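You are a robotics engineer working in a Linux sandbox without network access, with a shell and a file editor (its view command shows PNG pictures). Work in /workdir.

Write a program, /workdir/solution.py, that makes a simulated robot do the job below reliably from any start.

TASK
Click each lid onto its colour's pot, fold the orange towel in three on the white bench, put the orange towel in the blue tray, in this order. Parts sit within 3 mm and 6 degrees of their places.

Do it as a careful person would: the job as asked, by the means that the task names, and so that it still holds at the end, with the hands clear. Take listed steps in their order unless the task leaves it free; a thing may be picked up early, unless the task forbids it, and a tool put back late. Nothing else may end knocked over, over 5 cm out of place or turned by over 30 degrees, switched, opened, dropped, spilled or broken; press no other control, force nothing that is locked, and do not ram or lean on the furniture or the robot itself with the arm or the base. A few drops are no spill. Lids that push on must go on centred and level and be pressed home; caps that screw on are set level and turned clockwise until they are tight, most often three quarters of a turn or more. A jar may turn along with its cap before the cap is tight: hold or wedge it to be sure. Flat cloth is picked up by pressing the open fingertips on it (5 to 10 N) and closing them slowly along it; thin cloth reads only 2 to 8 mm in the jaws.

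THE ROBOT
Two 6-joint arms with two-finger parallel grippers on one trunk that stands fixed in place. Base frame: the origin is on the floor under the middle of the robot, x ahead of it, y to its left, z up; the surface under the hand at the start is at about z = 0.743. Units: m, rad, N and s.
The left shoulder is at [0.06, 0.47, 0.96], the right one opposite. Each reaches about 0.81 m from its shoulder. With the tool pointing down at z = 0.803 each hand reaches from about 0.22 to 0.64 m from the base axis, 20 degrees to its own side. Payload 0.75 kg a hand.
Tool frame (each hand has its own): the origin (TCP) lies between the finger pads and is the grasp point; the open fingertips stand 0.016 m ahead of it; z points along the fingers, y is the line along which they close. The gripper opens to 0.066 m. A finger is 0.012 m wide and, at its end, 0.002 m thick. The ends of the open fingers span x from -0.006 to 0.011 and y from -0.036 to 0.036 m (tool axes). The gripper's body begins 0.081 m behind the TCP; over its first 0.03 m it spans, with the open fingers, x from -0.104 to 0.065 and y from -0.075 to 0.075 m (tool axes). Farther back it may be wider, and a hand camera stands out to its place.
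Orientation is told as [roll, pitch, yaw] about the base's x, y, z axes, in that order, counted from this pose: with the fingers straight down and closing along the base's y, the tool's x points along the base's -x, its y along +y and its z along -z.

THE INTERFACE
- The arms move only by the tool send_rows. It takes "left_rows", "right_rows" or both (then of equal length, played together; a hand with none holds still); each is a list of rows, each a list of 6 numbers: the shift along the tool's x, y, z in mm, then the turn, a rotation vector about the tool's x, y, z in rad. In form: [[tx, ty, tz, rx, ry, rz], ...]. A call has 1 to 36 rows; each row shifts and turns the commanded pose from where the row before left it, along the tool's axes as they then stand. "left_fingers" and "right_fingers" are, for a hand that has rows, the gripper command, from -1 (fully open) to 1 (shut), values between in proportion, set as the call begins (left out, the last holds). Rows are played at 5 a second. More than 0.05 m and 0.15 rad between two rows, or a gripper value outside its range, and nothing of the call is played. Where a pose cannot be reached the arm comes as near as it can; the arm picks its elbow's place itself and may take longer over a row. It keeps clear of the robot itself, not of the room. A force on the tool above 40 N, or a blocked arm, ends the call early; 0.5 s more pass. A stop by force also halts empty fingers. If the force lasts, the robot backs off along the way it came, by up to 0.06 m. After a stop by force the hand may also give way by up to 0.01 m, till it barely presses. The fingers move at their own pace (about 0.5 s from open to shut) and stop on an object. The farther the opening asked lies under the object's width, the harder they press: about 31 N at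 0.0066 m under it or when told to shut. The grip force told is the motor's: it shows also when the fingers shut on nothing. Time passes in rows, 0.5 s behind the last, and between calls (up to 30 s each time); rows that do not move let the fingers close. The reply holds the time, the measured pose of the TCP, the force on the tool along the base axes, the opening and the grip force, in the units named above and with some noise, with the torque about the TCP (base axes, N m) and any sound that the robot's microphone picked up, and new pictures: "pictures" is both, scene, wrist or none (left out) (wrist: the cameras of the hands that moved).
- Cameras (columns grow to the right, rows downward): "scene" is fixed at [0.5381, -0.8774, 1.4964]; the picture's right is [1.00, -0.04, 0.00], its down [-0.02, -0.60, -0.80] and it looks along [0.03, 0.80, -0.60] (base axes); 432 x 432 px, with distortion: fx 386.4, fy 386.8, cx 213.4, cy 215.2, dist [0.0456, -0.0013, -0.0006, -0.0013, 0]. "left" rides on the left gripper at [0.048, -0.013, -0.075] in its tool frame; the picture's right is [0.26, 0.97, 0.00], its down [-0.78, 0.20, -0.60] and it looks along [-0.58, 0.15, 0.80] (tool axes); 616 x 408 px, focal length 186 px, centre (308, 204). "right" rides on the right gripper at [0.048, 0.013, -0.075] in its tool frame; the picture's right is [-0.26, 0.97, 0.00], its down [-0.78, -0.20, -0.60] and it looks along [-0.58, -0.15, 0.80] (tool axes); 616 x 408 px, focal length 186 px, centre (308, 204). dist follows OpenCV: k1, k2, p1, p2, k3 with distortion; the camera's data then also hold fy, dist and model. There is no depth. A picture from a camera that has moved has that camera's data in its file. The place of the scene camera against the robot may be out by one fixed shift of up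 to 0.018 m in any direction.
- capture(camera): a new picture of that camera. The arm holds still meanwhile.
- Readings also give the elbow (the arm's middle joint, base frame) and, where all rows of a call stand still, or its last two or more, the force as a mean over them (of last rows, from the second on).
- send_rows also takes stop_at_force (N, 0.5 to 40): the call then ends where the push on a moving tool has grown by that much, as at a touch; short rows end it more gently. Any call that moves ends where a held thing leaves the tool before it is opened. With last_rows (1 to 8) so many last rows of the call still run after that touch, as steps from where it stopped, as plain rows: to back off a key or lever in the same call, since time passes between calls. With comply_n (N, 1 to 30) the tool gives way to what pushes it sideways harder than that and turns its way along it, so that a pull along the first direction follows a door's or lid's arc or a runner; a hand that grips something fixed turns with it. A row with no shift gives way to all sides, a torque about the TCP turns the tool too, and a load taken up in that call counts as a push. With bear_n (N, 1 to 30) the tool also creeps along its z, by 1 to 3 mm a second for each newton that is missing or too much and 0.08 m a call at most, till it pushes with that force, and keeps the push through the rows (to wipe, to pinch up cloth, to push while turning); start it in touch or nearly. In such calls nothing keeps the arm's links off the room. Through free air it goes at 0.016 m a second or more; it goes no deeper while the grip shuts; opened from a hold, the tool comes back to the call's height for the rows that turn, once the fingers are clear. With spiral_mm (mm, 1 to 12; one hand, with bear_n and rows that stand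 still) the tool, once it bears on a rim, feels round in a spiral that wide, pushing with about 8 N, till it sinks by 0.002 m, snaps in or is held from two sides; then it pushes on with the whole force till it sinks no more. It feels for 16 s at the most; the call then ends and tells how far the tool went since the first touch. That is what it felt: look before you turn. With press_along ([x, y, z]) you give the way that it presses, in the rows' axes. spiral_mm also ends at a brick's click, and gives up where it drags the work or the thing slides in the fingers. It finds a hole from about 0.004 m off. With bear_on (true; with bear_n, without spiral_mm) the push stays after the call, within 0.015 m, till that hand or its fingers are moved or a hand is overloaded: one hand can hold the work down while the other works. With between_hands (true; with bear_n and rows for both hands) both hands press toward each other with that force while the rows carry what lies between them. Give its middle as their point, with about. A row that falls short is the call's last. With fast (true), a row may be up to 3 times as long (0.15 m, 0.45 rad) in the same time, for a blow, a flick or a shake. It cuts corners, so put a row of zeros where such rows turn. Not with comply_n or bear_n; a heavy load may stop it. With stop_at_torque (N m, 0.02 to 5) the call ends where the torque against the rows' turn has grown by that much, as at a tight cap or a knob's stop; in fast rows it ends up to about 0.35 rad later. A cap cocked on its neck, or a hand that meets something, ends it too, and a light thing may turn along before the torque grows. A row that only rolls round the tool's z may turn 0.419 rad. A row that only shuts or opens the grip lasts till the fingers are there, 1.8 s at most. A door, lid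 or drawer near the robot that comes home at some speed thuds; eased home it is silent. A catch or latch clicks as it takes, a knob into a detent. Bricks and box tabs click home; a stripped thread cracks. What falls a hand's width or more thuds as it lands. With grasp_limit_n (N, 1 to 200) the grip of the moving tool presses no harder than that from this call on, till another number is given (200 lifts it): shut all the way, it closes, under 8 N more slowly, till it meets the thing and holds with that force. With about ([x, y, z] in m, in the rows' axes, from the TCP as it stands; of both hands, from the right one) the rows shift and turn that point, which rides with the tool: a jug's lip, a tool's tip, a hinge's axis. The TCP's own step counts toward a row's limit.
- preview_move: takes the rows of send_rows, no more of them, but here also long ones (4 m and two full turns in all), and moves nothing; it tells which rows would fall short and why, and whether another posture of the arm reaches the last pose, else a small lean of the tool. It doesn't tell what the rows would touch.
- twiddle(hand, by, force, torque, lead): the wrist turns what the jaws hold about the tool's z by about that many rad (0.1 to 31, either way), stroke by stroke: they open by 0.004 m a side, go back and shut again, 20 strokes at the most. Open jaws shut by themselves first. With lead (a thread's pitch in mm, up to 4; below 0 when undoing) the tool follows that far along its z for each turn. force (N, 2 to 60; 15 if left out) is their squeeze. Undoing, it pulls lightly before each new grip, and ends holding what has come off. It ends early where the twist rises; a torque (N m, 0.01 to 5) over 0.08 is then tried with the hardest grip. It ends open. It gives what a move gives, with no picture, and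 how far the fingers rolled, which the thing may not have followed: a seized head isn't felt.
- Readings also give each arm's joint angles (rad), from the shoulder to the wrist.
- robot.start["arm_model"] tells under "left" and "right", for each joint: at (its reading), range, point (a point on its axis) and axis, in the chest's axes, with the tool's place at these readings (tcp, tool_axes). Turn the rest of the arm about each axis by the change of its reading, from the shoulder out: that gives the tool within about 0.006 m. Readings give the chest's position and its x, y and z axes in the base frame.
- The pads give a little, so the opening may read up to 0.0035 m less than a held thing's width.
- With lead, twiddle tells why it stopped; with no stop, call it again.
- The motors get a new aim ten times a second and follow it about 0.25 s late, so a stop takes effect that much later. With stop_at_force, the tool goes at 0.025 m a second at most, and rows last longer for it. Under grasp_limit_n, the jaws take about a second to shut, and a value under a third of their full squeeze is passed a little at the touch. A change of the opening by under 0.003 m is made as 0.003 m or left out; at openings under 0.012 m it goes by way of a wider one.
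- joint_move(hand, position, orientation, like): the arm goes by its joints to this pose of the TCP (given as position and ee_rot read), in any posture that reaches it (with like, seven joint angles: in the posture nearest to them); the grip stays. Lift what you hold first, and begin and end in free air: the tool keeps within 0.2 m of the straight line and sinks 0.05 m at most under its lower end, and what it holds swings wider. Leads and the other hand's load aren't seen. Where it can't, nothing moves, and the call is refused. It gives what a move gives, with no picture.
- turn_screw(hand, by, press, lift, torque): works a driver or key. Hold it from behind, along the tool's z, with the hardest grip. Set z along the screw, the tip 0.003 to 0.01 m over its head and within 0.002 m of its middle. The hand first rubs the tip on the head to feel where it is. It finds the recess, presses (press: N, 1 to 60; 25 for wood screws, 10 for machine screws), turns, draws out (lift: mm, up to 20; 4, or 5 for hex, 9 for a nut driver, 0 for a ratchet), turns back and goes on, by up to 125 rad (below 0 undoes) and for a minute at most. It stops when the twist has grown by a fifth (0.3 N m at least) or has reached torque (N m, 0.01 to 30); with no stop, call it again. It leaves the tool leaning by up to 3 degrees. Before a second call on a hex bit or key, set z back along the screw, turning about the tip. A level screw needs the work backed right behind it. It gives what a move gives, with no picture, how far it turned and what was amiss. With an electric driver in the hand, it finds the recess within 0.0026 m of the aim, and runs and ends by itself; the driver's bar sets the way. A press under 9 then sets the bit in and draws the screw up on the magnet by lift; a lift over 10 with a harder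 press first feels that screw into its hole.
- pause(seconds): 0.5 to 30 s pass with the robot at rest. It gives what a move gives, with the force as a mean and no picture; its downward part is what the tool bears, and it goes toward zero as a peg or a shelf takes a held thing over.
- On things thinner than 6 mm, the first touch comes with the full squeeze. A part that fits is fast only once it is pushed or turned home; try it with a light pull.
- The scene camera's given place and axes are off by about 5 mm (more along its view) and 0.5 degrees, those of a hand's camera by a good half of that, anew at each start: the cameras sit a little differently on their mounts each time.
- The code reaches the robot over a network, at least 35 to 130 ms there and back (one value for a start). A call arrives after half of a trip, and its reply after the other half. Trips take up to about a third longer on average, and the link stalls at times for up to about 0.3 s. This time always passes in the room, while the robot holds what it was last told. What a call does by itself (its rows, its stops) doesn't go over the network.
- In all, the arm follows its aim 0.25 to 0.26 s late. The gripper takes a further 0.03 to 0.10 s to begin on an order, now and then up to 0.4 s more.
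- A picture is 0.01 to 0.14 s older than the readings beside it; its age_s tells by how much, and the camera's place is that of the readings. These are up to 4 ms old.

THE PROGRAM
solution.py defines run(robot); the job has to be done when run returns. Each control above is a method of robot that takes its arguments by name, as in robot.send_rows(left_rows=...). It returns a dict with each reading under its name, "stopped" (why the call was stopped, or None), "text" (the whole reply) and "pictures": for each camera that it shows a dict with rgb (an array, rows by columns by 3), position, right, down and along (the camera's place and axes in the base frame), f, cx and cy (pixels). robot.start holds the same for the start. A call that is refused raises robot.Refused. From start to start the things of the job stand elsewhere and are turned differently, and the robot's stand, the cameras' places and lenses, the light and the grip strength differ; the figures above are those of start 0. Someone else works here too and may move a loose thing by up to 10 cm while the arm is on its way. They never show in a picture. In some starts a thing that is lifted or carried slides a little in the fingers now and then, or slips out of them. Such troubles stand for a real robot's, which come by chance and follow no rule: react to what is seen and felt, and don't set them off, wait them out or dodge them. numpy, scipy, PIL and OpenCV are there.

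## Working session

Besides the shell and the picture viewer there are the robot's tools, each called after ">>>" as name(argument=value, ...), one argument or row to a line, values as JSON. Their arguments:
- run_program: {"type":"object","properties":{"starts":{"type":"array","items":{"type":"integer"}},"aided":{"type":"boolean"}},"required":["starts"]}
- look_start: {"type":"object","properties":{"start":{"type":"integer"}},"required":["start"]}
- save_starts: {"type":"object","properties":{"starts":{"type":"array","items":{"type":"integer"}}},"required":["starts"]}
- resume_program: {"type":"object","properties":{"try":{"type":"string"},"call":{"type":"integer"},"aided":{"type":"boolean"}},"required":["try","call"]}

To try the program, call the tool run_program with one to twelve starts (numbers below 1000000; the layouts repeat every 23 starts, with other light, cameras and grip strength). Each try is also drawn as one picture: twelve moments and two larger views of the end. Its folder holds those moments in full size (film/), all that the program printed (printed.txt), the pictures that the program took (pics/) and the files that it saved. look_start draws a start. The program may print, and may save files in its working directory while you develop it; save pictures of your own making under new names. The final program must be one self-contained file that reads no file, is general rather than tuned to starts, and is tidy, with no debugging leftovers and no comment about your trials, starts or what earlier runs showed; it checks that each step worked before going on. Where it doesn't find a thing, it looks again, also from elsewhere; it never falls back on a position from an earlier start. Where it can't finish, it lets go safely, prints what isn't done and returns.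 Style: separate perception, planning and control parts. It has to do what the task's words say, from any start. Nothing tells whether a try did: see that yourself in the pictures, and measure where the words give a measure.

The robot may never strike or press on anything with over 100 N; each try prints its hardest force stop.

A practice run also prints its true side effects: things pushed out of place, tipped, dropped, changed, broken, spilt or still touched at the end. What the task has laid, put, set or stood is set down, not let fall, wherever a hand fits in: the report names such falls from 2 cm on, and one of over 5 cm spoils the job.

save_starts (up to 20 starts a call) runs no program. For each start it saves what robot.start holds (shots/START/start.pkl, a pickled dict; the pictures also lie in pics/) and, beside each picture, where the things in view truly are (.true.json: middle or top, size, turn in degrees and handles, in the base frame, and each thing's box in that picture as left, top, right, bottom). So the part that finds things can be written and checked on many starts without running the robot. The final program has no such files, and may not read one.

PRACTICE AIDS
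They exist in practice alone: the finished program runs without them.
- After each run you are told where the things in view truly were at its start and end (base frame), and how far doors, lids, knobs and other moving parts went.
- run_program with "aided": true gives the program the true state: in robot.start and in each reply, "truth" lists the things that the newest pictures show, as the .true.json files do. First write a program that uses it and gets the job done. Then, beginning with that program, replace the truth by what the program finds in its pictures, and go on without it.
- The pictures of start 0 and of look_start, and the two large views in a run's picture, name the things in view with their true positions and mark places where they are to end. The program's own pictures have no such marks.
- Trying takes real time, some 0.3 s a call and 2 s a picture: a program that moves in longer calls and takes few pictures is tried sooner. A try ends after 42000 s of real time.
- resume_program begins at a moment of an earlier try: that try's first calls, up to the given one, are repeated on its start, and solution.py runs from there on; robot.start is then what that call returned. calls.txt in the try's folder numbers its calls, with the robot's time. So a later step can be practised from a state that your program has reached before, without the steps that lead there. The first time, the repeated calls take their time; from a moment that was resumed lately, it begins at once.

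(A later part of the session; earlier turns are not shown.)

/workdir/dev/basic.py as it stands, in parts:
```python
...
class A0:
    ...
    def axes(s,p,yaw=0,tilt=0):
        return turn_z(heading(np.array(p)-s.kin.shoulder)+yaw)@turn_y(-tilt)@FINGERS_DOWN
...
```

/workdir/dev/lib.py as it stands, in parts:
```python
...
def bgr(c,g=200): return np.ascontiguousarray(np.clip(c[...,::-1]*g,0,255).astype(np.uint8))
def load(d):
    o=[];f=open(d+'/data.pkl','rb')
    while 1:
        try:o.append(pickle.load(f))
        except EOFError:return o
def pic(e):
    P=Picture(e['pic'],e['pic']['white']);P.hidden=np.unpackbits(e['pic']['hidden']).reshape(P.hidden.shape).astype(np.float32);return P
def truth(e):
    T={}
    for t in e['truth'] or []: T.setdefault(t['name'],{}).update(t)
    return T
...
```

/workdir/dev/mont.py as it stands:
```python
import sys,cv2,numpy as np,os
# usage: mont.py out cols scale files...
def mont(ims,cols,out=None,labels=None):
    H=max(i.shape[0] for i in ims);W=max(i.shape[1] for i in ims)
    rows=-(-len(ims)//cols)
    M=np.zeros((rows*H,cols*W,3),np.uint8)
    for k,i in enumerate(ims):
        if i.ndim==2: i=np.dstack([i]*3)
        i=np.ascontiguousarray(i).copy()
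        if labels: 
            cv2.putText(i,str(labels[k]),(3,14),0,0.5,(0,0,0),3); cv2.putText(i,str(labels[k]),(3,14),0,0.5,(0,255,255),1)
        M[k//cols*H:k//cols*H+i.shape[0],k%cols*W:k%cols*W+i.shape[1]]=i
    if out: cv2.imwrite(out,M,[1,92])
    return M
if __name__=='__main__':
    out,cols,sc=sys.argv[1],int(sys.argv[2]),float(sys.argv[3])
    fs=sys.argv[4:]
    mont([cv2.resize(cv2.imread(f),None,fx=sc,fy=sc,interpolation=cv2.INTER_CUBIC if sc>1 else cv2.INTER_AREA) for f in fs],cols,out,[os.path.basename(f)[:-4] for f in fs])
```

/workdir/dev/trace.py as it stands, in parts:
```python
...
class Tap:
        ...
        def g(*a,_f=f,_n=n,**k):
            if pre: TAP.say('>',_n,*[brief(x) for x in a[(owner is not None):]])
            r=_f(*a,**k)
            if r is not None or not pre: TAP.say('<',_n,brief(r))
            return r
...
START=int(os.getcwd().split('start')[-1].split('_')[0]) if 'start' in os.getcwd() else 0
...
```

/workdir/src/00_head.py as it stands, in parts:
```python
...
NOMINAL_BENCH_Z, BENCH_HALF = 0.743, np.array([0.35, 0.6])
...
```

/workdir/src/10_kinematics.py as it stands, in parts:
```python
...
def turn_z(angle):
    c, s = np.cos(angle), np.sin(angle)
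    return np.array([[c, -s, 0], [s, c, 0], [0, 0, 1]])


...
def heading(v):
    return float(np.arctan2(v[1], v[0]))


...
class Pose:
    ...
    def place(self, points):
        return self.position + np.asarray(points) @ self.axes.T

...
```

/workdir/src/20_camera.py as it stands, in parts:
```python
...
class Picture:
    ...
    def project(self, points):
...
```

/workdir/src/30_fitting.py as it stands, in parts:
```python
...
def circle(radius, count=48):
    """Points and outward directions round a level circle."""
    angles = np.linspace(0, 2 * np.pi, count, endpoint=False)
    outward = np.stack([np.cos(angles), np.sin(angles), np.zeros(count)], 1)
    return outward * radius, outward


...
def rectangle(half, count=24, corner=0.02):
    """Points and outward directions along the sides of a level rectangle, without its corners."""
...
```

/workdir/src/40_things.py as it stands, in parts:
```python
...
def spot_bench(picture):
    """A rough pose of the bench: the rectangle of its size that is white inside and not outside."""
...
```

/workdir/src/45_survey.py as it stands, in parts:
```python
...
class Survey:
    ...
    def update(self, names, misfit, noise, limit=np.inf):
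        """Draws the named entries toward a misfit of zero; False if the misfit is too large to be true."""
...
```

>>> run_program(
  starts=[45,68,35,53,59,64,21,15,25,46,28,32],
  aided=true,
)

```text
start 45: the program ran to its end; ended at 1733 s after 854 calls; force stops 0; side effects: none; picture: runs/020_start45/film.png
truly, at the start (base frame, m): paint pot block middle [0.526, 0.763, 0.774], turned 160.0 degrees; purple pot lid middle [0.262, 0.604, 0.755], turned -96.0 degrees; green pot lid middle [0.304, 0.9, 0.755], turned 125.0 degrees; yellow pot lid middle [0.334, 0.625, 0.755], turned -86.0 degrees; red pot lid middle [0.533, 0.561, 0.755], turned 170.0 degrees; blue pot lid middle [0.327, 0.807, 0.755], turned -20.0 degrees; orange towel middle [0.497, 0.308, 0.766], its own corners [[0.411, 0.38, 0.748], [0.558, 0.379, 0.748], [0.567, 0.301, 0.748], [0.437, 0.186, 0.748]], 26% lying open; white bench top [0.547, 0.371, 0.747], turned -88.0 degrees; blue tray top [0.44, -0.002, 0.751], turned -88.0 degrees; blue tray middle [0.44, -0.002, 0.764], turned -88.0 degrees
truly, at the end (base frame, m): paint pot block middle [0.527, 0.764, 0.774], turned 160.0 degrees; purple pot lid middle [0.559, 0.693, 0.796], turned -106.0 degrees; green pot lid middle [0.456, 0.731, 0.796], turned 36.0 degrees; yellow pot lid middle [0.598, 0.796, 0.796], turned -22.0 degrees; red pot lid middle [0.495, 0.834, 0.796], turned -161.0 degrees; blue pot lid middle [0.527, 0.764, 0.796], turned -41.0 degrees; orange towel middle [0.503, 0.241, 0.758], its own corners [[0.326, 0.228, 0.757], [0.432, 0.308, 0.748], [0.674, 0.265, 0.78], [0.465, 0.237, 0.761]], 32% lying open; white bench top [0.547, 0.371, 0.747], turned -88.0 degrees; blue tray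 top [0.438, -0.014, 0.751], turned -87.0 degrees; yellow t-shirt middle [0.51, -0.734, 0.749], its own corners (two of the hem, then the upper outer ends) [[0.273, -0.576, 0.749], [0.284, -0.909, 0.749], [0.633, -0.983, 0.75], [0.617, -0.478, 0.75]], the middle of its top edge [0.713, -0.728, 0.748], 100% lying open
the towel is neither folded nor in the tray
budget

start 68: the program ran to its end; ended at 1693 s after 871 calls; force stops 0; side effects: none; picture: runs/020_start68/film.png
truly, at the start (base frame, m): paint pot block middle [0.526, 0.763, 0.776], turned 160.0 degrees; purple pot lid middle [0.262, 0.604, 0.757], turned -96.0 degrees; green pot lid middle [0.304, 0.9, 0.757], turned 125.0 degrees; yellow pot lid middle [0.334, 0.625, 0.757], turned -86.0 degrees; red pot lid middle [0.533, 0.561, 0.757], turned 170.0 degrees; blue pot lid middle [0.327, 0.807, 0.757], turned -20.0 degrees; orange towel middle [0.497, 0.308, 0.769], its own corners [[0.411, 0.38, 0.75], [0.558, 0.379, 0.75], [0.567, 0.301, 0.75], [0.437, 0.186, 0.75]], 26% lying open; white bench top [0.547, 0.371, 0.749], turned -88.0 degrees; blue tray top [0.44, -0.002, 0.753], turned -88.0 degrees; blue tray middle [0.44, -0.002, 0.766], turned -88.0 degrees
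truly, at the end (base frame, m): paint pot block middle [0.528, 0.765, 0.776], turned 158.0 degrees; purple pot lid middle [0.559, 0.694, 0.798], turned -106.0 degrees; green pot lid middle [0.457, 0.735, 0.798], turned 91.0 degrees; yellow pot lid middle [0.599, 0.796, 0.798], turned -24.0 degrees; red pot lid middle [0.497, 0.837, 0.798], turned -164.0 degrees; blue pot lid middle [0.528, 0.765, 0.798], turned -41.0 degrees; orange towel middle [0.294, 0.198, 0.751], its own corners [[0.208, 0.196, 0.642], [0.214, 0.18, 0.75], [0.487, 0.222, 0.781], [0.295, 0.303, 0.754]], 34% lying open; white bench top [0.547, 0.371, 0.749], turned -88.0 degrees; blue tray top [0.436, -0.02, 0.753], turned -86.0 degrees; yellow t-shirt middle [0.51, -0.734, 0.751], its own corners (two of the hem, then the upper outer ends) [[0.273, -0.576, 0.751], [0.284, -0.909, 0.751], [0.633, -0.983, 0.752], [0.617, -0.478, 0.752]], the middle of its top edge [0.713, -0.728, 0.751], 100% lying open
the towel is neither folded nor in the tray
budget

start 35: the program crashed; ended at 31 s after 22 calls; force stops 0; side effects: none; picture: runs/020_start35/film.png
truly, at the start (base frame, m): paint pot block middle [0.519, 0.706, 0.769], turned 12.0 degrees; purple pot lid middle [0.352, 0.524, 0.75], turned 35.0 degrees; green pot lid middle [0.342, 0.741, 0.75], turned 65.0 degrees; yellow pot lid middle [0.325, 0.323, 0.75], turned 119.0 degrees; red pot lid middle [0.558, 0.488, 0.75], turned 166.0 degrees; blue pot lid middle [0.353, 0.649, 0.75], turned 90.0 degrees; orange towel middle [0.518, 0.228, 0.762], its own corners [[0.456, 0.29, 0.743], [0.542, 0.314, 0.77], [0.594, 0.198, 0.743], [0.46, 0.13, 0.766]], 23% lying open; white bench top [0.588, 0.286, 0.742],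 turned -95.0 degrees; blue tray top [0.438, -0.073, 0.746], turned -95.0 degrees; yellow t-shirt middle [0.423, -0.808, 0.744], its own corners (two of the hem, then the upper outer ends) [[0.206, -0.623, 0.744], [0.178, -0.955, 0.744], [0.517, -1.069, 0.745], [0.558, -0.566, 0.745]], the middle of its top edge [0.625, -0.825, 0.743], 100% lying open
truly, at the end (base frame, m): paint pot block middle [0.519, 0.706, 0.769], turned 12.0 degrees; purple pot lid middle [0.352, 0.524, 0.75], turned 35.0 degrees; green pot lid middle [0.342, 0.741, 0.75], turned 65.0 degrees; yellow pot lid middle [0.325, 0.323, 0.75], turned 119.0 degrees; red pot lid middle [0.558, 0.488, 0.75], turned 166.0 degrees; blue pot lid middle [0.353, 0.649, 0.75], turned 90.0 degrees; orange towel middle [0.518, 0.228, 0.762], its own corners [[0.456, 0.29, 0.743], [0.542, 0.314, 0.77], [0.594, 0.198, 0.743], [0.46, 0.13, 0.766]], 23% lying open; white bench top [0.588, 0.286, 0.742], turned -95.0 degrees; blue tray top [0.438, -0.073, 0.746], turned -95.0 degrees
Traceback (most recent call last):
  File "solution.py", line 2130, in run
    robot=Tap(robot); rig=Rig(robot); lo=Lookout(rig); lo.begin(); lo.find_tray()
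                                                                   ~~~~~~~~~~~~^^
  File "solution.py", line 1575, in find_tray
    raise Unfinished("the blue tray was not found")
<run_path>.Unfinished: the blue tray was not found

start 53: the program ran to its end; ended at 1827 s after 818 calls; force stops 0; side effects: none; picture: runs/020_start53/film.png
truly, at the start (base frame, m): paint pot block middle [0.717, 0.225, 0.765], turned -129.0 degrees; purple pot lid middle [0.37, 0.072, 0.746], turned 36.0 degrees; green pot lid middle [0.421, 0.551, 0.746], turned 118.0 degrees; yellow pot lid middle [0.544, 0.143, 0.746], turned -178.0 degrees; red pot lid middle [0.528, 0.332, 0.746], turned -169.0 degrees; blue pot lid middle [0.433, 0.431, 0.746], turned -3.0 degrees; orange towel middle [0.559, -0.036, 0.758], its own corners [[0.465, 0.013, 0.743], [0.552, 0.047, 0.766], [0.608, 0.005, 0.738], [0.517, -0.164, 0.739]], 24% lying open; white bench top [0.605, 0.013, 0.738], turned -97.0 degrees; blue tray top [0.441, -0.34, 0.742], turned -97.0 degrees; blue tray middle [0.441, -0.34, 0.755], turned -97.0 degrees
truly, at the end (base frame, m): paint pot block middle [0.719, 0.225, 0.765], turned -138.0 degrees; purple pot lid middle [0.796, 0.221, 0.787], turned 64.0 degrees; green pot lid middle [0.715, 0.147, 0.787], turned 27.0 degrees; yellow pot lid middle [0.722, 0.303, 0.787], turned -164.0 degrees; red pot lid middle [0.641, 0.229, 0.787], turned 175.0 degrees; blue pot lid middle [0.719, 0.225, 0.788], turned -42.0 degrees; orange towel middle [0.543, -0.049, 0.749], its own corners [[0.637, -0.003, 0.739], [0.482, 0.021, 0.745], [0.359, 0.011, 0.761], [0.498, -0.129, 0.738]], 35% lying open; white bench top [0.605, 0.013, 0.738],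 turned -97.0 degrees; blue tray top [0.441, -0.354, 0.742], turned -96.0 degrees; blue tray middle [0.441, -0.354, 0.755], turned -96.0 degrees
folded 16 folded 25 budget

start 59: the program ran to its end; ended at 1721 s after 806 calls; force stops 0; side effects: none; picture: runs/020_start59/film.png
truly, at the start (base frame, m): paint pot block middle [0.612, 0.447, 0.762], turned 90.0 degrees; purple pot lid middle [0.389, 0.53, 0.743], turned 108.0 degrees; green pot lid middle [0.386, 0.403, 0.743], turned -174.0 degrees; yellow pot lid middle [0.389, 0.633, 0.743], turned -38.0 degrees; red pot lid middle [0.449, 0.264, 0.743], turned -36.0 degrees; blue pot lid middle [0.39, 0.178, 0.743], turned 13.0 degrees; orange towel middle [0.555, 0.093, 0.757], its own corners [[0.452, 0.107, 0.739], [0.526, 0.163, 0.762], [0.636, 0.097, 0.736], [0.511, -0.047, 0.736]], 25% lying open; white bench top [0.593, 0.107, 0.735], turned -96.0 degrees; blue tray top [0.436, -0.249, 0.739], turned -96.0 degrees; blue tray middle [0.436, -0.249, 0.752], turned -96.0 degrees
truly, at the end (base frame, m): paint pot block middle [0.617, 0.447, 0.762], turned 90.0 degrees; purple pot lid middle [0.562, 0.392, 0.784], turned 89.0 degrees; green pot lid middle [0.562, 0.502, 0.784], turned -155.0 degrees; yellow pot lid middle [0.672, 0.392, 0.784], turned -71.0 degrees; red pot lid middle [0.672, 0.502, 0.784], turned -4.0 degrees; blue pot lid middle [0.617, 0.447, 0.784], turned 51.0 degrees; orange towel middle [0.508, 0.089, 0.739], its own corners [[0.585, -0.044, 0.753], [0.574, 0.219, 0.744], [0.454, 0.233, 0.743], [0.475, -0.041, 0.737]], 36% lying open; white bench top [0.593, 0.107, 0.735], turned -96.0 degrees; blue tray top [0.437, -0.249, 0.739], turned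 -96.0 degrees; blue tray middle [0.437, -0.249, 0.752], turned -96.0 degrees
done 5 folded 11 folded 20 folded 30 folded 37 budget

start 64: the program ran to its end; ended at 1816 s after 806 calls; force stops 0; side effects: none; picture: runs/020_start64/film.png
truly, at the start (base frame, m): paint pot block middle [0.615, 0.428, 0.757], turned -179.0 degrees; purple pot lid middle [0.409, 0.281, 0.738], turned 98.0 degrees; green pot lid middle [0.605, 0.119, 0.738], turned 22.0 degrees; yellow pot lid middle [0.404, 0.196, 0.738], turned -47.0 degrees; blue pot lid middle [0.364, 0.406, 0.738], turned 166.0 degrees; orange towel middle [0.514, -0.018, 0.75], its own corners [[0.426, 0.039, 0.732], [0.574, 0.061, 0.731], [0.593, -0.016, 0.731], [0.448, -0.148, 0.732]], 28% lying open; white bench top [0.562, 0.007, 0.73], turned -96.0 degrees; blue tray top [0.405, -0.348, 0.734], turned -96.0 degrees; blue tray middle [0.405, -0.348, 0.748], turned -96.0 degrees
truly, at the end (base frame, m): paint pot block middle [0.616, 0.429, 0.757], turned -178.0 degrees; purple pot lid middle [0.673, 0.376, 0.779], turned 120.0 degrees; green pot lid middle [0.563, 0.373, 0.779], turned 15.0 degrees; yellow pot lid middle [0.67, 0.486, 0.779], turned -7.0 degrees; red pot lid middle [0.56, 0.483, 0.779], turned -150.0 degrees; blue pot lid middle [0.616, 0.429, 0.779], turned 176.0 degrees; orange towel middle [0.463, -0.016, 0.734], its own corners [[0.577, 0.13, 0.743], [0.552, -0.129, 0.744], [0.279, -0.159, 0.742], [0.302, 0.107, 0.75]], 83% lying open; white bench top [0.562, 0.007, 0.73], turned -96.0 degrees; blue tray top [0.405, -0.348, 0.734], turned -96.0 degrees; blue tray middle [0.405, -0.348, 0.748], turned -96.0 degrees
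folded 10 done 21 budget

start 21: the program ran to its end; ended at 1851 s after 799 calls; force stops 0; side effects: none; picture: runs/020_start21/film.png
truly, at the start (base frame, m): paint pot block middle [0.472, 0.354, 0.774], turned 14.0 degrees; purple pot lid middle [0.289, 0.206, 0.755], turned 35.0 degrees; green pot lid middle [0.395, 0.54, 0.755], turned 0.0 degrees; yellow pot lid middle [0.332, 0.079, 0.755], turned 151.0 degrees; red pot lid middle [0.556, 0.105, 0.755], turned 86.0 degrees; blue pot lid middle [0.303, 0.348, 0.755], turned -86.0 degrees; orange towel middle [0.484, 0.031, 0.766], its own corners [[0.389, 0.053, 0.748], [0.529, 0.119, 0.748], [0.569, 0.04, 0.748], [0.459, -0.105, 0.752]], 28% lying open; white bench top [0.581, 0.003, 0.747], turned -93.0 degrees; blue tray top [0.442, -0.36, 0.751], turned -93.0 degrees; blue tray middle [0.442, -0.36, 0.765], turned -93.0 degrees
truly, at the end (base frame, m): paint pot block middle [0.473, 0.356, 0.774], turned 14.0 degrees; purple pot lid middle [0.407, 0.396, 0.796], turned 71.0 degrees; green pot lid middle [0.513, 0.422, 0.796], turned 57.0 degrees; yellow pot lid middle [0.433, 0.289, 0.796], turned -179.0 degrees; red pot lid middle [0.54, 0.316, 0.796], turned 104.0 degrees; blue pot lid middle [0.473, 0.356, 0.796], turned -75.0 degrees; orange towel middle [0.47, 0.009, 0.753], its own corners [[0.46, -0.125, 0.757], [0.507, 0.112, 0.788], [0.427, 0.153, 0.761], [0.426, -0.121, 0.755]], 32% lying open; white bench top [0.581, 0.003, 0.747], turned -93.0 degrees; blue tray top [0.442, -0.36, 0.751], turned -93.0 degrees; blue tray middle [0.442, -0.36, 0.765], turned -93.0 degrees
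folded 28 budget

start 15: the program ran to its end; ended at 1642 s after 739 calls; force stops 0; side effects: none; picture: runs/020_start15/film.png
truly, at the start (base frame, m): paint pot block middle [0.657, 0.445, 0.762], turned -88.0 degrees; purple pot lid middle [0.557, 0.283, 0.743], turned 43.0 degrees; green pot lid middle [0.521, 0.55, 0.743], turned -170.0 degrees; yellow pot lid middle [0.612, 0.194, 0.743], turned -163.0 degrees; red pot lid middle [0.412, 0.204, 0.743], turned 180.0 degrees; blue pot lid middle [0.369, 0.639, 0.743], turned -126.0 degrees; orange towel middle [0.471, 0.035, 0.754], its own corners [[0.375, 0.087, 0.748], [0.536, 0.104, 0.735], [0.551, 0.035, 0.735], [0.406, -0.088, 0.737]], 28% lying open; white bench top [0.592, 0.067, 0.735], turned -96.0 degrees; blue tray top [0.437, -0.29, 0.739], turned -96.0 degrees; blue tray middle [0.437, -0.29, 0.752], turned -96.0 degrees
truly, at the end (base frame, m): paint pot block middle [0.666, 0.444, 0.762], turned -86.0 degrees; purple pot lid middle [0.718, 0.503, 0.784], turned 69.0 degrees; green pot lid middle [0.725, 0.393, 0.784], turned -157.0 degrees; yellow pot lid middle [0.608, 0.496, 0.784], turned -132.0 degrees; red pot lid middle [0.615, 0.386, 0.784], turned -150.0 degrees; blue pot lid middle [0.666, 0.444, 0.784], turned 145.0 degrees; orange towel middle [0.476, 0.027, 0.741], its own corners [[0.515, 0.173, 0.742], [0.529, -0.099, 0.754], [0.42, -0.104, 0.742], [0.476, 0.158, 0.738]], 37% lying open; white bench top [0.592, 0.067, 0.735], turned -96.0 degrees; blue tray top [0.437, -0.29, 0.739], turned -96.0 degrees; blue tray middle [0.437, -0.29, 0.752], turned -96.0 degrees
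done 6 folded 11 folded 17 folded 28 folded 38

start 25: the program ran to its end; ended at 1815 s after 822 calls; force stops 0; side effects: none; picture: runs/020_start25/film.png
truly, at the start (base frame, m): paint pot block middle [0.54, 0.273, 0.775], turned -91.0 degrees; purple pot lid middle [0.508, 0.126, 0.756], turned -103.0 degrees; green pot lid middle [0.362, 0.265, 0.756], turned 30.0 degrees; yellow pot lid middle [0.417, 0.475, 0.756], turned 159.0 degrees; red pot lid middle [0.33, 0.155, 0.756], turned 84.0 degrees; blue pot lid middle [0.35, 0.382, 0.756], turned 164.0 degrees; orange towel middle [0.487, -0.022, 0.765], its own corners [[0.399, 0.019, 0.749], [0.537, 0.068, 0.749], [0.558, 0.0, 0.749], [0.423, -0.143, 0.75]], 27% lying open; white bench top [0.572, 0.022, 0.748], turned -94.0 degrees; blue tray top [0.426, -0.339, 0.752], turned -94.0 degrees; blue tray middle [0.426, -0.339, 0.766], turned -94.0 degrees
truly, at the end (base frame, m): paint pot block middle [0.541, 0.272, 0.775], turned -90.0 degrees; purple pot lid middle [0.596, 0.327, 0.797], turned -80.0 degrees; green pot lid middle [0.596, 0.217, 0.797], turned 36.0 degrees; yellow pot lid middle [0.486, 0.327, 0.797], turned 142.0 degrees; red pot lid middle [0.486, 0.217, 0.797], turned 103.0 degrees; blue pot lid middle [0.541, 0.272, 0.797], turned 159.0 degrees; orange towel middle [0.425, -0.029, 0.751], its own corners [[0.26, -0.167, 0.753], [0.282, 0.121, 0.749], [0.454, 0.121, 0.753], [0.435, -0.163, 0.751]], 70% lying open; white bench top [0.572, 0.022, 0.748], turned -94.0 degrees; blue tray top [0.426, -0.339, 0.752], turned -94.0 degrees; blue tray middle [0.426, -0.339, 0.766], turned -94.0 degrees
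folded 5 done 26 budget

start 46: the program ran to its end; ended at 2451 s after 1371 calls; force stops 4, the hardest at 41 N; side effects: none; picture: runs/020_start46/film.png
truly, at the start (base frame, m): paint pot block middle [0.593, 0.523, 0.757], turned -75.0 degrees; purple pot lid middle [0.416, 0.462, 0.738], turned -50.0 degrees; green pot lid middle [0.327, 0.465, 0.738], turned -26.0 degrees; yellow pot lid middle [0.294, 0.317, 0.738], turned -70.0 degrees; red pot lid middle [0.44, 0.262, 0.738], turned -49.0 degrees; blue pot lid middle [0.326, 0.645, 0.738], turned -100.0 degrees; orange towel middle [0.41, 0.078, 0.751], its own corners [[0.346, 0.13, 0.731], [0.428, 0.164, 0.757], [0.502, 0.103, 0.731], [0.349, -0.019, 0.731]], 22% lying open; white bench top [0.574, 0.157, 0.73], turned -89.0 degrees; blue tray top [0.46, -0.215, 0.734], turned -89.0 degrees; blue tray middle [0.46, -0.215, 0.748], turned -89.0 degrees
truly, at the end (base frame, m): paint pot block middle [0.595, 0.532, 0.757], turned -76.0 degrees; purple pot lid middle [0.416, 0.462, 0.738], turned -50.0 degrees; green pot lid middle [0.327, 0.465, 0.738], turned -26.0 degrees; yellow pot lid middle [0.268, 0.292, 0.738], turned -54.0 degrees; red pot lid middle [0.583, 0.379, 0.755], turned -88.0 degrees; blue pot lid middle [0.326, 0.645, 0.738], turned -100.0 degrees; orange towel middle [0.421, 0.099, 0.734], its own corners [[0.263, 0.267, 0.731], [0.234, -0.004, 0.754], [0.529, -0.036, 0.758], [0.518, 0.198, 0.742]], 82% lying open; white bench top [0.574, 0.157, 0.73], turned -89.0 degrees; blue tray top [0.451, -0.236, 0.734], turned -92.0 degrees; blue tray middle [0.451, -0.236, 0.748], turned -92.0 degrees
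these lids are not clicked on: yellow, red, blue, purple, green
the towel is neither folded nor in the tray
budget

start 28: the program ran to its end; ended at 1821 s after 823 calls; force stops 0; side effects: none; picture: runs/020_start28/film.png
truly, at the start (base frame, m): paint pot block middle [0.616, 0.425, 0.776], turned 161.0 degrees; purple pot lid middle [0.556, 0.174, 0.757], turned 98.0 degrees; green pot lid middle [0.42, 0.333, 0.757], turned 150.0 degrees; yellow pot lid middle [0.309, 0.142, 0.757], turned -116.0 degrees; red pot lid middle [0.433, 0.142, 0.757], turned 125.0 degrees; blue pot lid middle [0.399, 0.439, 0.757], turned 117.0 degrees; orange towel middle [0.412, -0.048, 0.768], its own corners [[0.332, 0.0, 0.75], [0.48, 0.038, 0.75], [0.513, -0.063, 0.75], [0.364, -0.192, 0.75]], 28% lying open; white bench top [0.57, 0.001, 0.749], turned -97.0 degrees; blue tray top [0.407, -0.352, 0.753], turned -97.0 degrees; blue tray middle [0.407, -0.352, 0.766], turned -97.0 degrees
truly, at the end (base frame, m): paint pot block middle [0.619, 0.424, 0.776], turned 162.0 degrees; purple pot lid middle [0.654, 0.355, 0.798], turned 116.0 degrees; green pot lid middle [0.55, 0.389, 0.798], turned 178.0 degrees; yellow pot lid middle [0.688, 0.459, 0.798], turned -64.0 degrees; red pot lid middle [0.584, 0.493, 0.798], turned 153.0 degrees; blue pot lid middle [0.619, 0.424, 0.798], turned 119.0 degrees; orange towel middle [0.488, -0.001, 0.755], its own corners [[0.337, 0.167, 0.758], [0.315, -0.097, 0.768], [0.6, -0.047, 0.778], [0.607, 0.086, 0.759]], 70% lying open; white bench top [0.57, 0.001, 0.749], turned -97.0 degrees; blue tray top [0.407, -0.354, 0.753], turned -96.0 degrees; blue tray middle [0.407, -0.354, 0.766], turned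 -96.0 degrees
done 15 folded 32 budget

start 32: the program ran to its end; ended at 1760 s after 789 calls; force stops 0; side effects: none; picture: runs/020_start32/film.png
truly, at the start (base frame, m): paint pot block middle [0.591, 0.356, 0.772], turned 152.0 degrees; purple pot lid middle [0.445, 0.219, 0.753], turned -93.0 degrees; green pot lid middle [0.351, 0.441, 0.753], turned -81.0 degrees; yellow pot lid middle [0.369, 0.253, 0.753], turned 21.0 degrees; red pot lid middle [0.532, 0.171, 0.753], turned 166.0 degrees; blue pot lid middle [0.371, 0.123, 0.753], turned -160.0 degrees; orange towel middle [0.491, -0.066, 0.765], its own corners [[0.405, 0.013, 0.752], [0.567, 0.009, 0.746], [0.574, -0.083, 0.746], [0.412, -0.197, 0.747]], 28% lying open; white bench top [0.573, -0.026, 0.745], turned -96.0 degrees; blue tray top [0.415, -0.381, 0.749], turned -96.0 degrees; blue tray middle [0.415, -0.381, 0.763], turned -96.0 degrees
truly, at the end (base frame, m): paint pot block middle [0.594, 0.356, 0.772], turned 152.0 degrees; purple pot lid middle [0.616, 0.281, 0.794], turned -80.0 degrees; green pot lid middle [0.519, 0.334, 0.794], turned -92.0 degrees; yellow pot lid middle [0.668, 0.378, 0.794], turned 47.0 degrees; red pot lid middle [0.571, 0.431, 0.794], turned -167.0 degrees; blue pot lid middle [0.594, 0.356, 0.794], turned -124.0 degrees; orange towel middle [0.594, 0.002, 0.757], its own corners [[0.576, -0.151, 0.755], [0.638, 0.091, 0.779], [0.581, 0.154, 0.746], [0.56, -0.096, 0.763]], 28% lying open; white bench top [0.573, -0.026, 0.745], turned -96.0 degrees; blue tray top [0.415, -0.381, 0.749], turned -96.0 degrees; blue tray middle [0.415, -0.381, 0.763], turned -96.0 degrees
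done 6 done 17 folded 28 folded 37 budget
```

```bash
cd /workdir
head -40 runs/020_start46/log.txt | cut -c1-150; cat runs/020_start35/log.txt | cut -c1-150; cd dev; python - <<'E'
from lib import *
for s in (35,46):
  print(s,[(e['n'],e['cam'][0]) for e in load('../runs/020_start%d'%s) if e['kind']=='pic' and e['n']<70])
E
```

```text
#12 18s TEXT left hand out of reach, approached as far as the arm can: row 15 (row 15: the arm would meet the robot's body; short by 0.017 m and 0.052
#14 19s TEXT left hand out of reach, approached as far as the arm can: row 2 (row 2: the arm would meet the robot's body; short by 0.001 m and 0.087 r
#15 20s TEXT left hand out of reach, approached as far as the arm can: row 1 (row 1: the arm would meet the robot's body; short by 0.014 m and 0.0 rad
#16 21s TEXT left hand out of reach, approached as far as the arm can: row 1 (row 1: the arm would meet the robot's body; short by 0.012 m and 0.017 r
#17 21s TEXT left hand out of reach, approached as far as the arm can: row 1 (row 1: the arm would meet the robot's body; short by 0.012 m and 0.017 r
#18 22s TEXT left hand out of reach, approached as far as the arm can: row 1 (row 1: the arm would meet the robot's body; short by 0.012 m and 0.017 r
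#19 23s TEXT left hand out of reach, approached as far as the arm can: row 1 (row 1: the arm would meet the robot's body; short by 0.012 m and 0.017 r
#20 24s TEXT left hand out of reach, approached as far as the arm can: row 1 (row 1: the arm would meet the robot's body; short by 0.013 m and 0.017 r
#22 25s TEXT left hand out of reach, approached as far as the arm can: row 1 (row 1: the arm would meet the robot's body; short by 0.014 m and 0.017 r
#25 28s TEXT left hand out of reach, approached as far as the arm can: row 1 (row 1: the arm would meet the robot's body; short by 0.012 m and 0.017 r
#26 29s TEXT left hand out of reach, approached as far as the arm can: row 2 (row 2: the arm would meet the robot's body; short by 0.02 m and 0.017 ra
#28 30s TEXT left hand out of reach, approached as far as the arm can: row 2 (row 2: the arm would meet the robot's body; short by 0.001 m and 0.087 r
#29 31s TEXT left hand out of reach, approached as far as the arm can: row 1 (row 1: the arm would meet the robot's body; short by 0.013 m and 0.017 r
#30 32s TEXT left hand out of reach, approached as far as the arm can: row 1 (row 1: the arm would meet the robot's body; short by 0.014 m and 0.0 rad
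#31 33s TEXT left hand out of reach, approached as far as the arm can: row 1 (row 1: the arm would meet the robot's body; short by 0.01 m and 0.0 rad)
#32 34s TEXT left hand out of reach, approached as far as the arm can: row 1 (row 1: the arm would meet the robot's body; short by 0.01 m and 0.0 rad)
#33 34s TEXT left hand out of reach, approached as far as the arm can: row 1 (row 1: the arm would meet the robot's body; short by 0.011 m and 0.0 rad
#34 35s TEXT left hand out of reach, approached as far as the arm can: row 1 (row 1: the arm would meet the robot's body; short by 0.01 m and 0.0 rad)
#36 36s TEXT left hand out of reach, approached as far as the arm can: row 1 (row 1: the arm would meet the robot's body; short by 0.012 m and 0.0 rad
#39 39s TEXT left hand out of reach, approached as far as the arm can: row 1 (row 1: the arm would meet the robot's body; short by 0.015 m and 0.017 r
#40 40s TEXT left hand out of reach, approached as far as the arm can: row 2 (row 2: the arm would meet the robot's body; short by 0.016 m and 0.0 rad
#42 42s TEXT left hand out of reach, approached as far as the arm can: row 2 (row 2: the arm would meet the robot's body; short by 0.001 m and 0.087 r
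#43 42s TEXT left hand out of reach, approached as far as the arm can: row 1 (row 1: the arm would meet the robot's body; short by 0.013 m and 0.0 rad
#44 43s TEXT left hand out of reach, approached as far as the arm can: row 1 (row 1: the arm would meet the robot's body; short by 0.014 m and 0.0 rad
#45 44s TEXT left hand out of reach, approached as far as the arm can: row 1 (row 1: the arm would meet the robot's body; short by 0.01 m and 0.0 rad)
#46 45s TEXT left hand out of reach, approached as far as the arm can: row 1 (row 1: the arm would meet the robot's body; short by 0.01 m and 0.0 rad)
#47 46s TEXT left hand out of reach, approached as far as the arm can: row 1 (row 1: the arm would meet the robot's body; short by 0.01 m and 0.0 rad)
#48 46s TEXT left hand out of reach, approached as far as the arm can: row 1 (row 1: the arm would meet the robot's body; short by 0.01 m and 0.0 rad)
#50 47s TEXT left hand out of reach, approached as far as the arm can: row 1 (row 1: the arm would meet the robot's body; short by 0.012 m and 0.0 rad
#53 51s TEXT left hand out of reach, approached as far as the arm can: row 1 (row 1: the arm would meet the robot's body; short by 0.014 m and 0.0 rad
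#54 52s TEXT left hand out of reach, approached as far as the arm can: row 4 (row 4: the arm would meet the robot's body; short by 0.007 m and 0.0 rad
#56 53s TEXT left hand out of reach, approached as far as the arm can: row 2 (row 2: the arm would meet the robot's body; short by 0.001 m and 0.07 ra
#57 54s TEXT left hand out of reach, approached as far as the arm can: row 1 (row 1: the arm would meet the robot's body; short by 0.008 m and 0.052 r
#58 55s TEXT left hand out of reach, approached as far as the arm can: row 1 (row 1: the arm would meet the robot's body; short by 0.011 m and 0.035 r
#59 56s TEXT left hand out of reach, approached as far as the arm can: row 1 (row 1: the arm would meet the robot's body; short by 0.012 m and 0.035 r
#61 57s TEXT left hand out of reach, approached as far as the arm can: row 1 (row 1: the arm would meet the robot's body; short by 0.015 m and 0.035 r
#64 60s TEXT left hand out of reach, approached as far as the arm can: row 1 (row 1: the arm would meet the robot's body; short by 0.005 m and 0.035 r
#67 66s TEXT left hand out of reach, approached as far as the arm can: row 12 (row 12: the arm would meet the robot's body; short by 0.001 m and 0.122
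#69 70s TEXT left hand out of reach, approached as far as the arm can: row 1 (row 1: joint 6 at its end (1 is at the shoulder); short by 0.005 m and 0
#70 71s TEXT left hand out of reach, approached as far as the arm can: row 1 (row 1: joint 6 at its end (1 is at the shoulder); short by 0.006 m and 0
35 [(1, 's'), (3, 'l'), (4, 'r'), (5, 'r'), (6, 's'), (8, 'r'), (9, 'l'), (11, 'r'), (13, 'r'), (15, 'r'), (17, 'r'), (19, 'r'), (20, 's'), (22, 'r')]
46 [(1, 's'), (3, 'l'), (4, 'r'), (5, 'r'), (6, 's'), (8, 'r'), (9, 'l'), (11, 'l'), (13, 'l'), (21, 'l'), (27, 'l'), (35, 'l'), (41, 'l'), (49, 'l'), (55, 'l'), (60, 'l'), (66, 'l')]
```

```bash
cd /workdir/dev && cat > t_replay.py <<'E'
"t_replay.py run start n: kept pictures with the believed camera pose; true bench outline, tray and lids drawn through it"
from lib import *
ims=[];lab=[]
for s,ns in ((35,(1,3,4)),(46,(1,3,4,11,13))):
  T={}
  for e in load('../runs/020_start%d'%s):
    if e['kind']!='pic' or e['n']>30: continue
    for k,v in truth(e).items(): T.setdefault(k,{}).update(v)
    if e['n'] in ns:
        P=pic(e);im=bgr(P.colour);b=T['white bench'];B=Pose(np.array(b['top']),turn_z(np.radians(b['yaw']+90)))
        for p in P.project(np.r_[B.place(rectangle(BENCH_HALF,40)[0]),[v['centre'] for v in T.values() if 'centre' in v]]):
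            if abs(p).max()<3000: cv2.circle(im,tuple(p.round().astype(int).tolist()),2,(0,255,0),-1)
        ims.append(cv2.resize(im,(462,306)));lab.append('%d %d %s'%(s,e['n'],e['cam']));print(lab[-1],P.white,P.position)
        if e['n']==1: g=spot_bench(P);print('  bench',b,g.position,np.degrees(heading(g.axes[:,0])))
mont(ims,4,'../view/a.jpg',lab)
E
python t_replay.py
```

```text
35 1 scene [241.79  218.073 199.   ] [ 0.709 -0.712  2.149]
  bench {'name': 'white bench', 'top': [0.588, 0.286, 0.742], 'size': [1.18, 0.68], 'yaw': -95.0} [0.594 0.251 0.743] -5.0
35 3 left [233.    232.366 206.259] [0.293 0.457 1.057]
35 4 right [105.487 172.516 241.   ] [ 0.296 -0.455  1.056]
46 1 scene [182.935 170.    147.573] [ 0.758 -0.756  2.113]
  bench {'name': 'white bench', 'top': [0.574, 0.157, 0.73], 'size': [1.18, 0.68], 'yaw': -89.0} [ 0.566 -0.173  0.743] 4.0
46 3 left [171.281 172.    149.129] [0.294 0.443 1.056]
46 4 right [185.    169.357 138.58 ] [ 0.297 -0.457  1.039]
46 11 left [142.42  143.017 124.   ] [0.493 0.308 1.056]
46 13 left [156.202 156.858 136.   ] [0.188 0.298 0.847]
```

View /workdir/view/a.jpg

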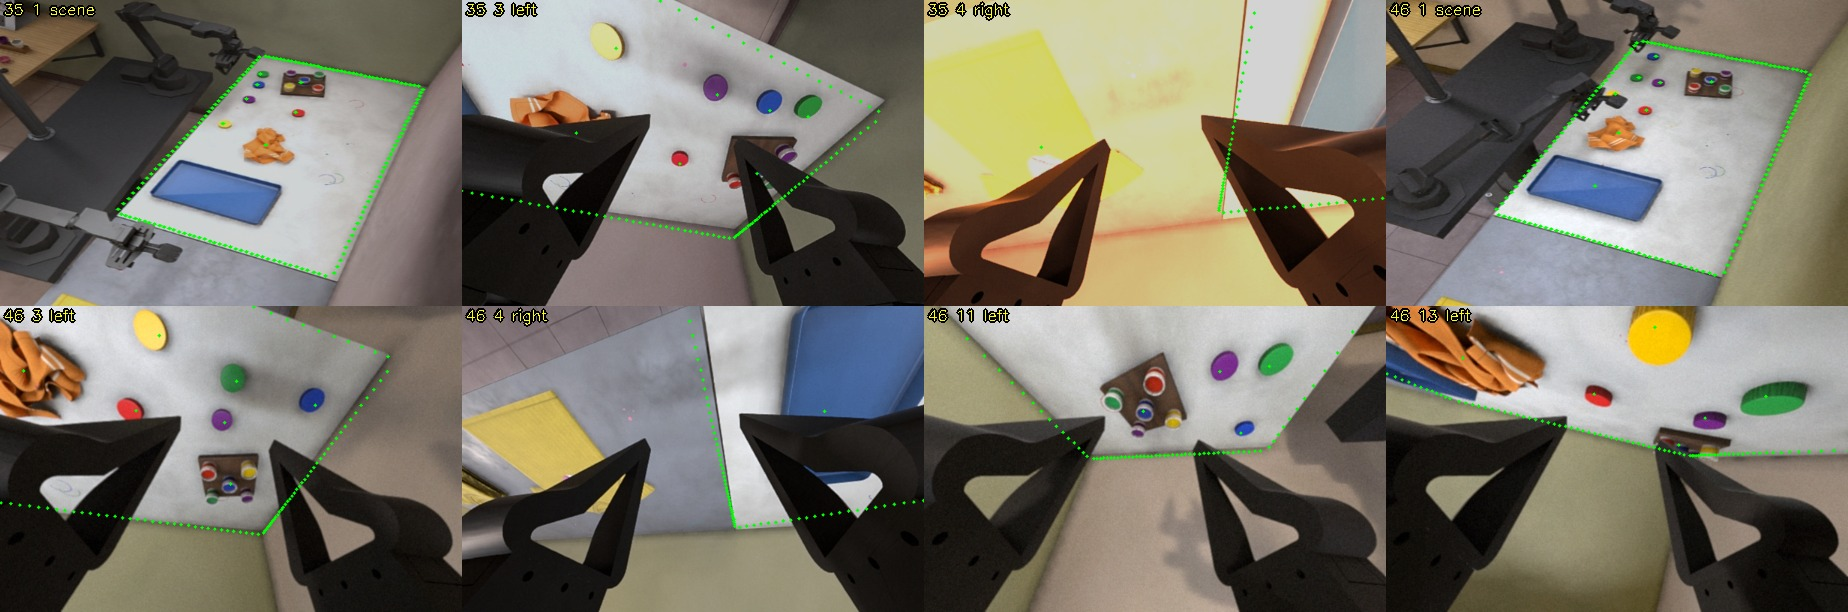

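>>> save_starts(
  starts=[100,101,102,103,104,105,106,107,108,109,110,111,112,113,114,115,116,117,35,46],
)

```text
shots/100: start.pkl, pics/000_scene.true.json, pics/000_right.true.json, pics/000_left.true.json
shots/101: start.pkl, pics/000_scene.true.json, pics/000_right.true.json, pics/000_left.true.json
shots/102: start.pkl, pics/000_scene.true.json, pics/000_right.true.json, pics/000_left.true.json
shots/103: start.pkl, pics/000_scene.true.json, pics/000_right.true.json, pics/000_left.true.json
shots/104: start.pkl, pics/000_scene.true.json, pics/000_right.true.json, pics/000_left.true.json
shots/105: start.pkl, pics/000_scene.true.json, pics/000_right.true.json, pics/000_left.true.json
shots/106: start.pkl, pics/000_scene.true.json, pics/000_right.true.json, pics/000_left.true.json
shots/107: start.pkl, pics/000_scene.true.json, pics/000_right.true.json, pics/000_left.true.json
shots/108: start.pkl, pics/000_scene.true.json, pics/000_right.true.json, pics/000_left.true.json
shots/109: start.pkl, pics/000_scene.true.json, pics/000_right.true.json, pics/000_left.true.json
shots/110: start.pkl, pics/000_scene.true.json, pics/000_right.true.json, pics/000_left.true.json
shots/111: start.pkl, pics/000_scene.true.json, pics/000_right.true.json, pics/000_left.true.json
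shots/112: start.pkl, pics/000_scene.true.json, pics/000_right.true.json, pics/000_left.true.json
shots/113: start.pkl, pics/000_scene.true.json, pics/000_right.true.json, pics/000_left.true.json
shots/114: start.pkl, pics/000_scene.true.json, pics/000_right.true.json, pics/000_left.true.json
shots/115: start.pkl, pics/000_scene.true.json, pics/000_right.true.json, pics/000_left.true.json
shots/116: start.pkl, pics/000_scene.true.json, pics/000_right.true.json, pics/000_left.true.json
shots/117: start.pkl, pics/000_scene.true.json, pics/000_right.true.json, pics/000_left.true.json
shots/35: start.pkl, pics/000_scene.true.json, pics/000_right.true.json, pics/000_left.true.json
shots/46: start.pkl, pics/000_scene.true.json, pics/000_right.true.json, pics/000_left.true.json
```

>>> save_starts(
  starts=[118,119,120,121,122,123,124,125,126,127,128,129,130,131,132,133,134,135,136,137],
)

```text
shots/118: start.pkl, pics/000_scene.true.json, pics/000_right.true.json, pics/000_left.true.json
shots/119: start.pkl, pics/000_scene.true.json, pics/000_right.true.json, pics/000_left.true.json
shots/120: start.pkl, pics/000_scene.true.json, pics/000_right.true.json, pics/000_left.true.json
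shots/121: start.pkl, pics/000_scene.true.json, pics/000_right.true.json, pics/000_left.true.json
shots/122: start.pkl, pics/000_scene.true.json, pics/000_right.true.json, pics/000_left.true.json
shots/123: start.pkl, pics/000_scene.true.json, pics/000_right.true.json, pics/000_left.true.json
shots/124: start.pkl, pics/000_scene.true.json, pics/000_right.true.json, pics/000_left.true.json
shots/125: start.pkl, pics/000_scene.true.json, pics/000_right.true.json, pics/000_left.true.json
shots/126: start.pkl, pics/000_scene.true.json, pics/000_right.true.json, pics/000_left.true.json
shots/127: start.pkl, pics/000_scene.true.json, pics/000_right.true.json, pics/000_left.true.json
shots/128: start.pkl, pics/000_scene.true.json, pics/000_right.true.json, pics/000_left.true.json
shots/129: start.pkl, pics/000_scene.true.json, pics/000_right.true.json, pics/000_left.true.json
shots/130: start.pkl, pics/000_scene.true.json, pics/000_right.true.json, pics/000_left.true.json
shots/131: start.pkl, pics/000_scene.true.json, pics/000_right.true.json, pics/000_left.true.json
shots/132: start.pkl, pics/000_scene.true.json, pics/000_right.true.json, pics/000_left.true.json
shots/133: start.pkl, pics/000_scene.true.json, pics/000_right.true.json, pics/000_left.true.json
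shots/134: start.pkl, pics/000_scene.true.json, pics/000_right.true.json, pics/000_left.true.json
shots/135: start.pkl, pics/000_scene.true.json, pics/000_right.true.json, pics/000_left.true.json
shots/136: start.pkl, pics/000_scene.true.json, pics/000_right.true.json, pics/000_left.true.json
shots/137: start.pkl, pics/000_scene.true.json, pics/000_right.true.json, pics/000_left.true.json
```

>>> save_starts(
  starts=[138,139,140,141,142,143,144,145,146,147,148,149,150,151,152,153,154,155,156,157],
)

```text
shots/138: start.pkl, pics/000_scene.true.json, pics/000_right.true.json, pics/000_left.true.json
shots/139: start.pkl, pics/000_scene.true.json, pics/000_right.true.json, pics/000_left.true.json
shots/140: start.pkl, pics/000_scene.true.json, pics/000_right.true.json, pics/000_left.true.json
shots/141: start.pkl, pics/000_scene.true.json, pics/000_right.true.json, pics/000_left.true.json
shots/142: start.pkl, pics/000_scene.true.json, pics/000_right.true.json, pics/000_left.true.json
shots/143: start.pkl, pics/000_scene.true.json, pics/000_right.true.json, pics/000_left.true.json
shots/144: start.pkl, pics/000_scene.true.json, pics/000_right.true.json, pics/000_left.true.json
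shots/145: start.pkl, pics/000_scene.true.json, pics/000_right.true.json, pics/000_left.true.json
shots/146: start.pkl, pics/000_scene.true.json, pics/000_right.true.json, pics/000_left.true.json
shots/147: start.pkl, pics/000_scene.true.json, pics/000_right.true.json, pics/000_left.true.json
shots/148: start.pkl, pics/000_scene.true.json, pics/000_right.true.json, pics/000_left.true.json
shots/149: start.pkl, pics/000_scene.true.json, pics/000_right.true.json, pics/000_left.true.json
shots/150: start.pkl, pics/000_scene.true.json, pics/000_right.true.json, pics/000_left.true.json
shots/151: start.pkl, pics/000_scene.true.json, pics/000_right.true.json, pics/000_left.true.json
shots/152: start.pkl, pics/000_scene.true.json, pics/000_right.true.json, pics/000_left.true.json
shots/153: start.pkl, pics/000_scene.true.json, pics/000_right.true.json, pics/000_left.true.json
shots/154: start.pkl, pics/000_scene.true.json, pics/000_right.true.json, pics/000_left.true.json
shots/155: start.pkl, pics/000_scene.true.json, pics/000_right.true.json, pics/000_left.true.json
shots/156: start.pkl, pics/000_scene.true.json, pics/000_right.true.json, pics/000_left.true.json
shots/157: start.pkl, pics/000_scene.true.json, pics/000_right.true.json, pics/000_left.true.json
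```

>>> save_starts(
  starts=[158,159,160,161,162,163,164,165,166,167,168,169,170,171,172,173,174,175,176,177],
)

```text
shots/158: start.pkl, pics/000_scene.true.json, pics/000_right.true.json, pics/000_left.true.json
shots/159: start.pkl, pics/000_scene.true.json, pics/000_right.true.json, pics/000_left.true.json
shots/160: start.pkl, pics/000_scene.true.json, pics/000_right.true.json, pics/000_left.true.json
shots/161: start.pkl, pics/000_scene.true.json, pics/000_right.true.json, pics/000_left.true.json
shots/162: start.pkl, pics/000_scene.true.json, pics/000_right.true.json, pics/000_left.true.json
shots/163: start.pkl, pics/000_scene.true.json, pics/000_right.true.json, pics/000_left.true.json
shots/164: start.pkl, pics/000_scene.true.json, pics/000_right.true.json, pics/000_left.true.json
shots/165: start.pkl, pics/000_scene.true.json, pics/000_right.true.json, pics/000_left.true.json
shots/166: start.pkl, pics/000_scene.true.json, pics/000_right.true.json, pics/000_left.true.json
shots/167: start.pkl, pics/000_scene.true.json, pics/000_right.true.json, pics/000_left.true.json
shots/168: start.pkl, pics/000_scene.true.json, pics/000_right.true.json, pics/000_left.true.json
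shots/169: start.pkl, pics/000_scene.true.json, pics/000_right.true.json, pics/000_left.true.json
shots/170: start.pkl, pics/000_scene.true.json, pics/000_right.true.json, pics/000_left.true.json
shots/171: start.pkl, pics/000_scene.true.json, pics/000_right.true.json, pics/000_left.true.json
shots/172: start.pkl, pics/000_scene.true.json, pics/000_right.true.json, pics/000_left.true.json
shots/173: start.pkl, pics/000_scene.true.json, pics/000_right.true.json, pics/000_left.true.json
shots/174: start.pkl, pics/000_scene.true.json, pics/000_right.true.json, pics/000_left.true.json
shots/175: start.pkl, pics/000_scene.true.json, pics/000_right.true.json, pics/000_left.true.json
shots/176: start.pkl, pics/000_scene.true.json, pics/000_right.true.json, pics/000_left.true.json
shots/177: start.pkl, pics/000_scene.true.json, pics/000_right.true.json, pics/000_left.true.json
```

>>> save_starts(
  starts=[178,179,180,181,182,183,184,185,186,187,188,189,190,191,192,193,194,195,196,197],
)

```text
shots/178: start.pkl, pics/000_scene.true.json, pics/000_right.true.json, pics/000_left.true.json
shots/179: start.pkl, pics/000_scene.true.json, pics/000_right.true.json, pics/000_left.true.json
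shots/180: start.pkl, pics/000_scene.true.json, pics/000_right.true.json, pics/000_left.true.json
shots/181: start.pkl, pics/000_scene.true.json, pics/000_right.true.json, pics/000_left.true.json
shots/182: start.pkl, pics/000_scene.true.json, pics/000_right.true.json, pics/000_left.true.json
shots/183: start.pkl, pics/000_scene.true.json, pics/000_right.true.json, pics/000_left.true.json
shots/184: start.pkl, pics/000_scene.true.json, pics/000_right.true.json, pics/000_left.true.json
shots/185: start.pkl, pics/000_scene.true.json, pics/000_right.true.json, pics/000_left.true.json
shots/186: start.pkl, pics/000_scene.true.json, pics/000_right.true.json, pics/000_left.true.json
shots/187: start.pkl, pics/000_scene.true.json, pics/000_right.true.json, pics/000_left.true.json
shots/188: start.pkl, pics/000_scene.true.json, pics/000_right.true.json, pics/000_left.true.json
shots/189: start.pkl, pics/000_scene.true.json, pics/000_right.true.json, pics/000_left.true.json
shots/190: start.pkl, pics/000_scene.true.json, pics/000_right.true.json, pics/000_left.true.json
shots/191: start.pkl, pics/000_scene.true.json, pics/000_right.true.json, pics/000_left.true.json
shots/192: start.pkl, pics/000_scene.true.json, pics/000_right.true.json, pics/000_left.true.json
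shots/193: start.pkl, pics/000_scene.true.json, pics/000_right.true.json, pics/000_left.true.json
shots/194: start.pkl, pics/000_scene.true.json, pics/000_right.true.json, pics/000_left.true.json
shots/195: start.pkl, pics/000_scene.true.json, pics/000_right.true.json, pics/000_left.true.json
shots/196: start.pkl, pics/000_scene.true.json, pics/000_right.true.json, pics/000_left.true.json
shots/197: start.pkl, pics/000_scene.true.json, pics/000_right.true.json, pics/000_left.true.json
```

>>> save_starts(
  starts=[198,199,200,201,202,203,204,205,206,207,208,209,210,211,212,213,214,215,216,217],
)

```text
shots/198: start.pkl, pics/000_scene.true.json, pics/000_right.true.json, pics/000_left.true.json
shots/199: start.pkl, pics/000_scene.true.json, pics/000_right.true.json, pics/000_left.true.json
shots/200: start.pkl, pics/000_scene.true.json, pics/000_right.true.json, pics/000_left.true.json
shots/201: start.pkl, pics/000_scene.true.json, pics/000_right.true.json, pics/000_left.true.json
shots/202: start.pkl, pics/000_scene.true.json, pics/000_right.true.json, pics/000_left.true.json
shots/203: start.pkl, pics/000_scene.true.json, pics/000_right.true.json, pics/000_left.true.json
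shots/204: start.pkl, pics/000_scene.true.json, pics/000_right.true.json, pics/000_left.true.json
shots/205: start.pkl, pics/000_scene.true.json, pics/000_right.true.json, pics/000_left.true.json
shots/206: start.pkl, pics/000_scene.true.json, pics/000_right.true.json, pics/000_left.true.json
shots/207: start.pkl, pics/000_scene.true.json, pics/000_right.true.json, pics/000_left.true.json
shots/208: start.pkl, pics/000_scene.true.json, pics/000_right.true.json, pics/000_left.true.json
shots/209: start.pkl, pics/000_scene.true.json, pics/000_right.true.json, pics/000_left.true.json
shots/210: start.pkl, pics/000_scene.true.json, pics/000_right.true.json, pics/000_left.true.json
shots/211: start.pkl, pics/000_scene.true.json, pics/000_right.true.json, pics/000_left.true.json
shots/212: start.pkl, pics/000_scene.true.json, pics/000_right.true.json, pics/000_left.true.json
shots/213: start.pkl, pics/000_scene.true.json, pics/000_right.true.json, pics/000_left.true.json
shots/214: start.pkl, pics/000_scene.true.json, pics/000_right.true.json, pics/000_left.true.json
shots/215: start.pkl, pics/000_scene.true.json, pics/000_right.true.json, pics/000_left.true.json
shots/216: start.pkl, pics/000_scene.true.json, pics/000_right.true.json, pics/000_left.true.json
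shots/217: start.pkl, pics/000_scene.true.json, pics/000_right.true.json, pics/000_left.true.json
```

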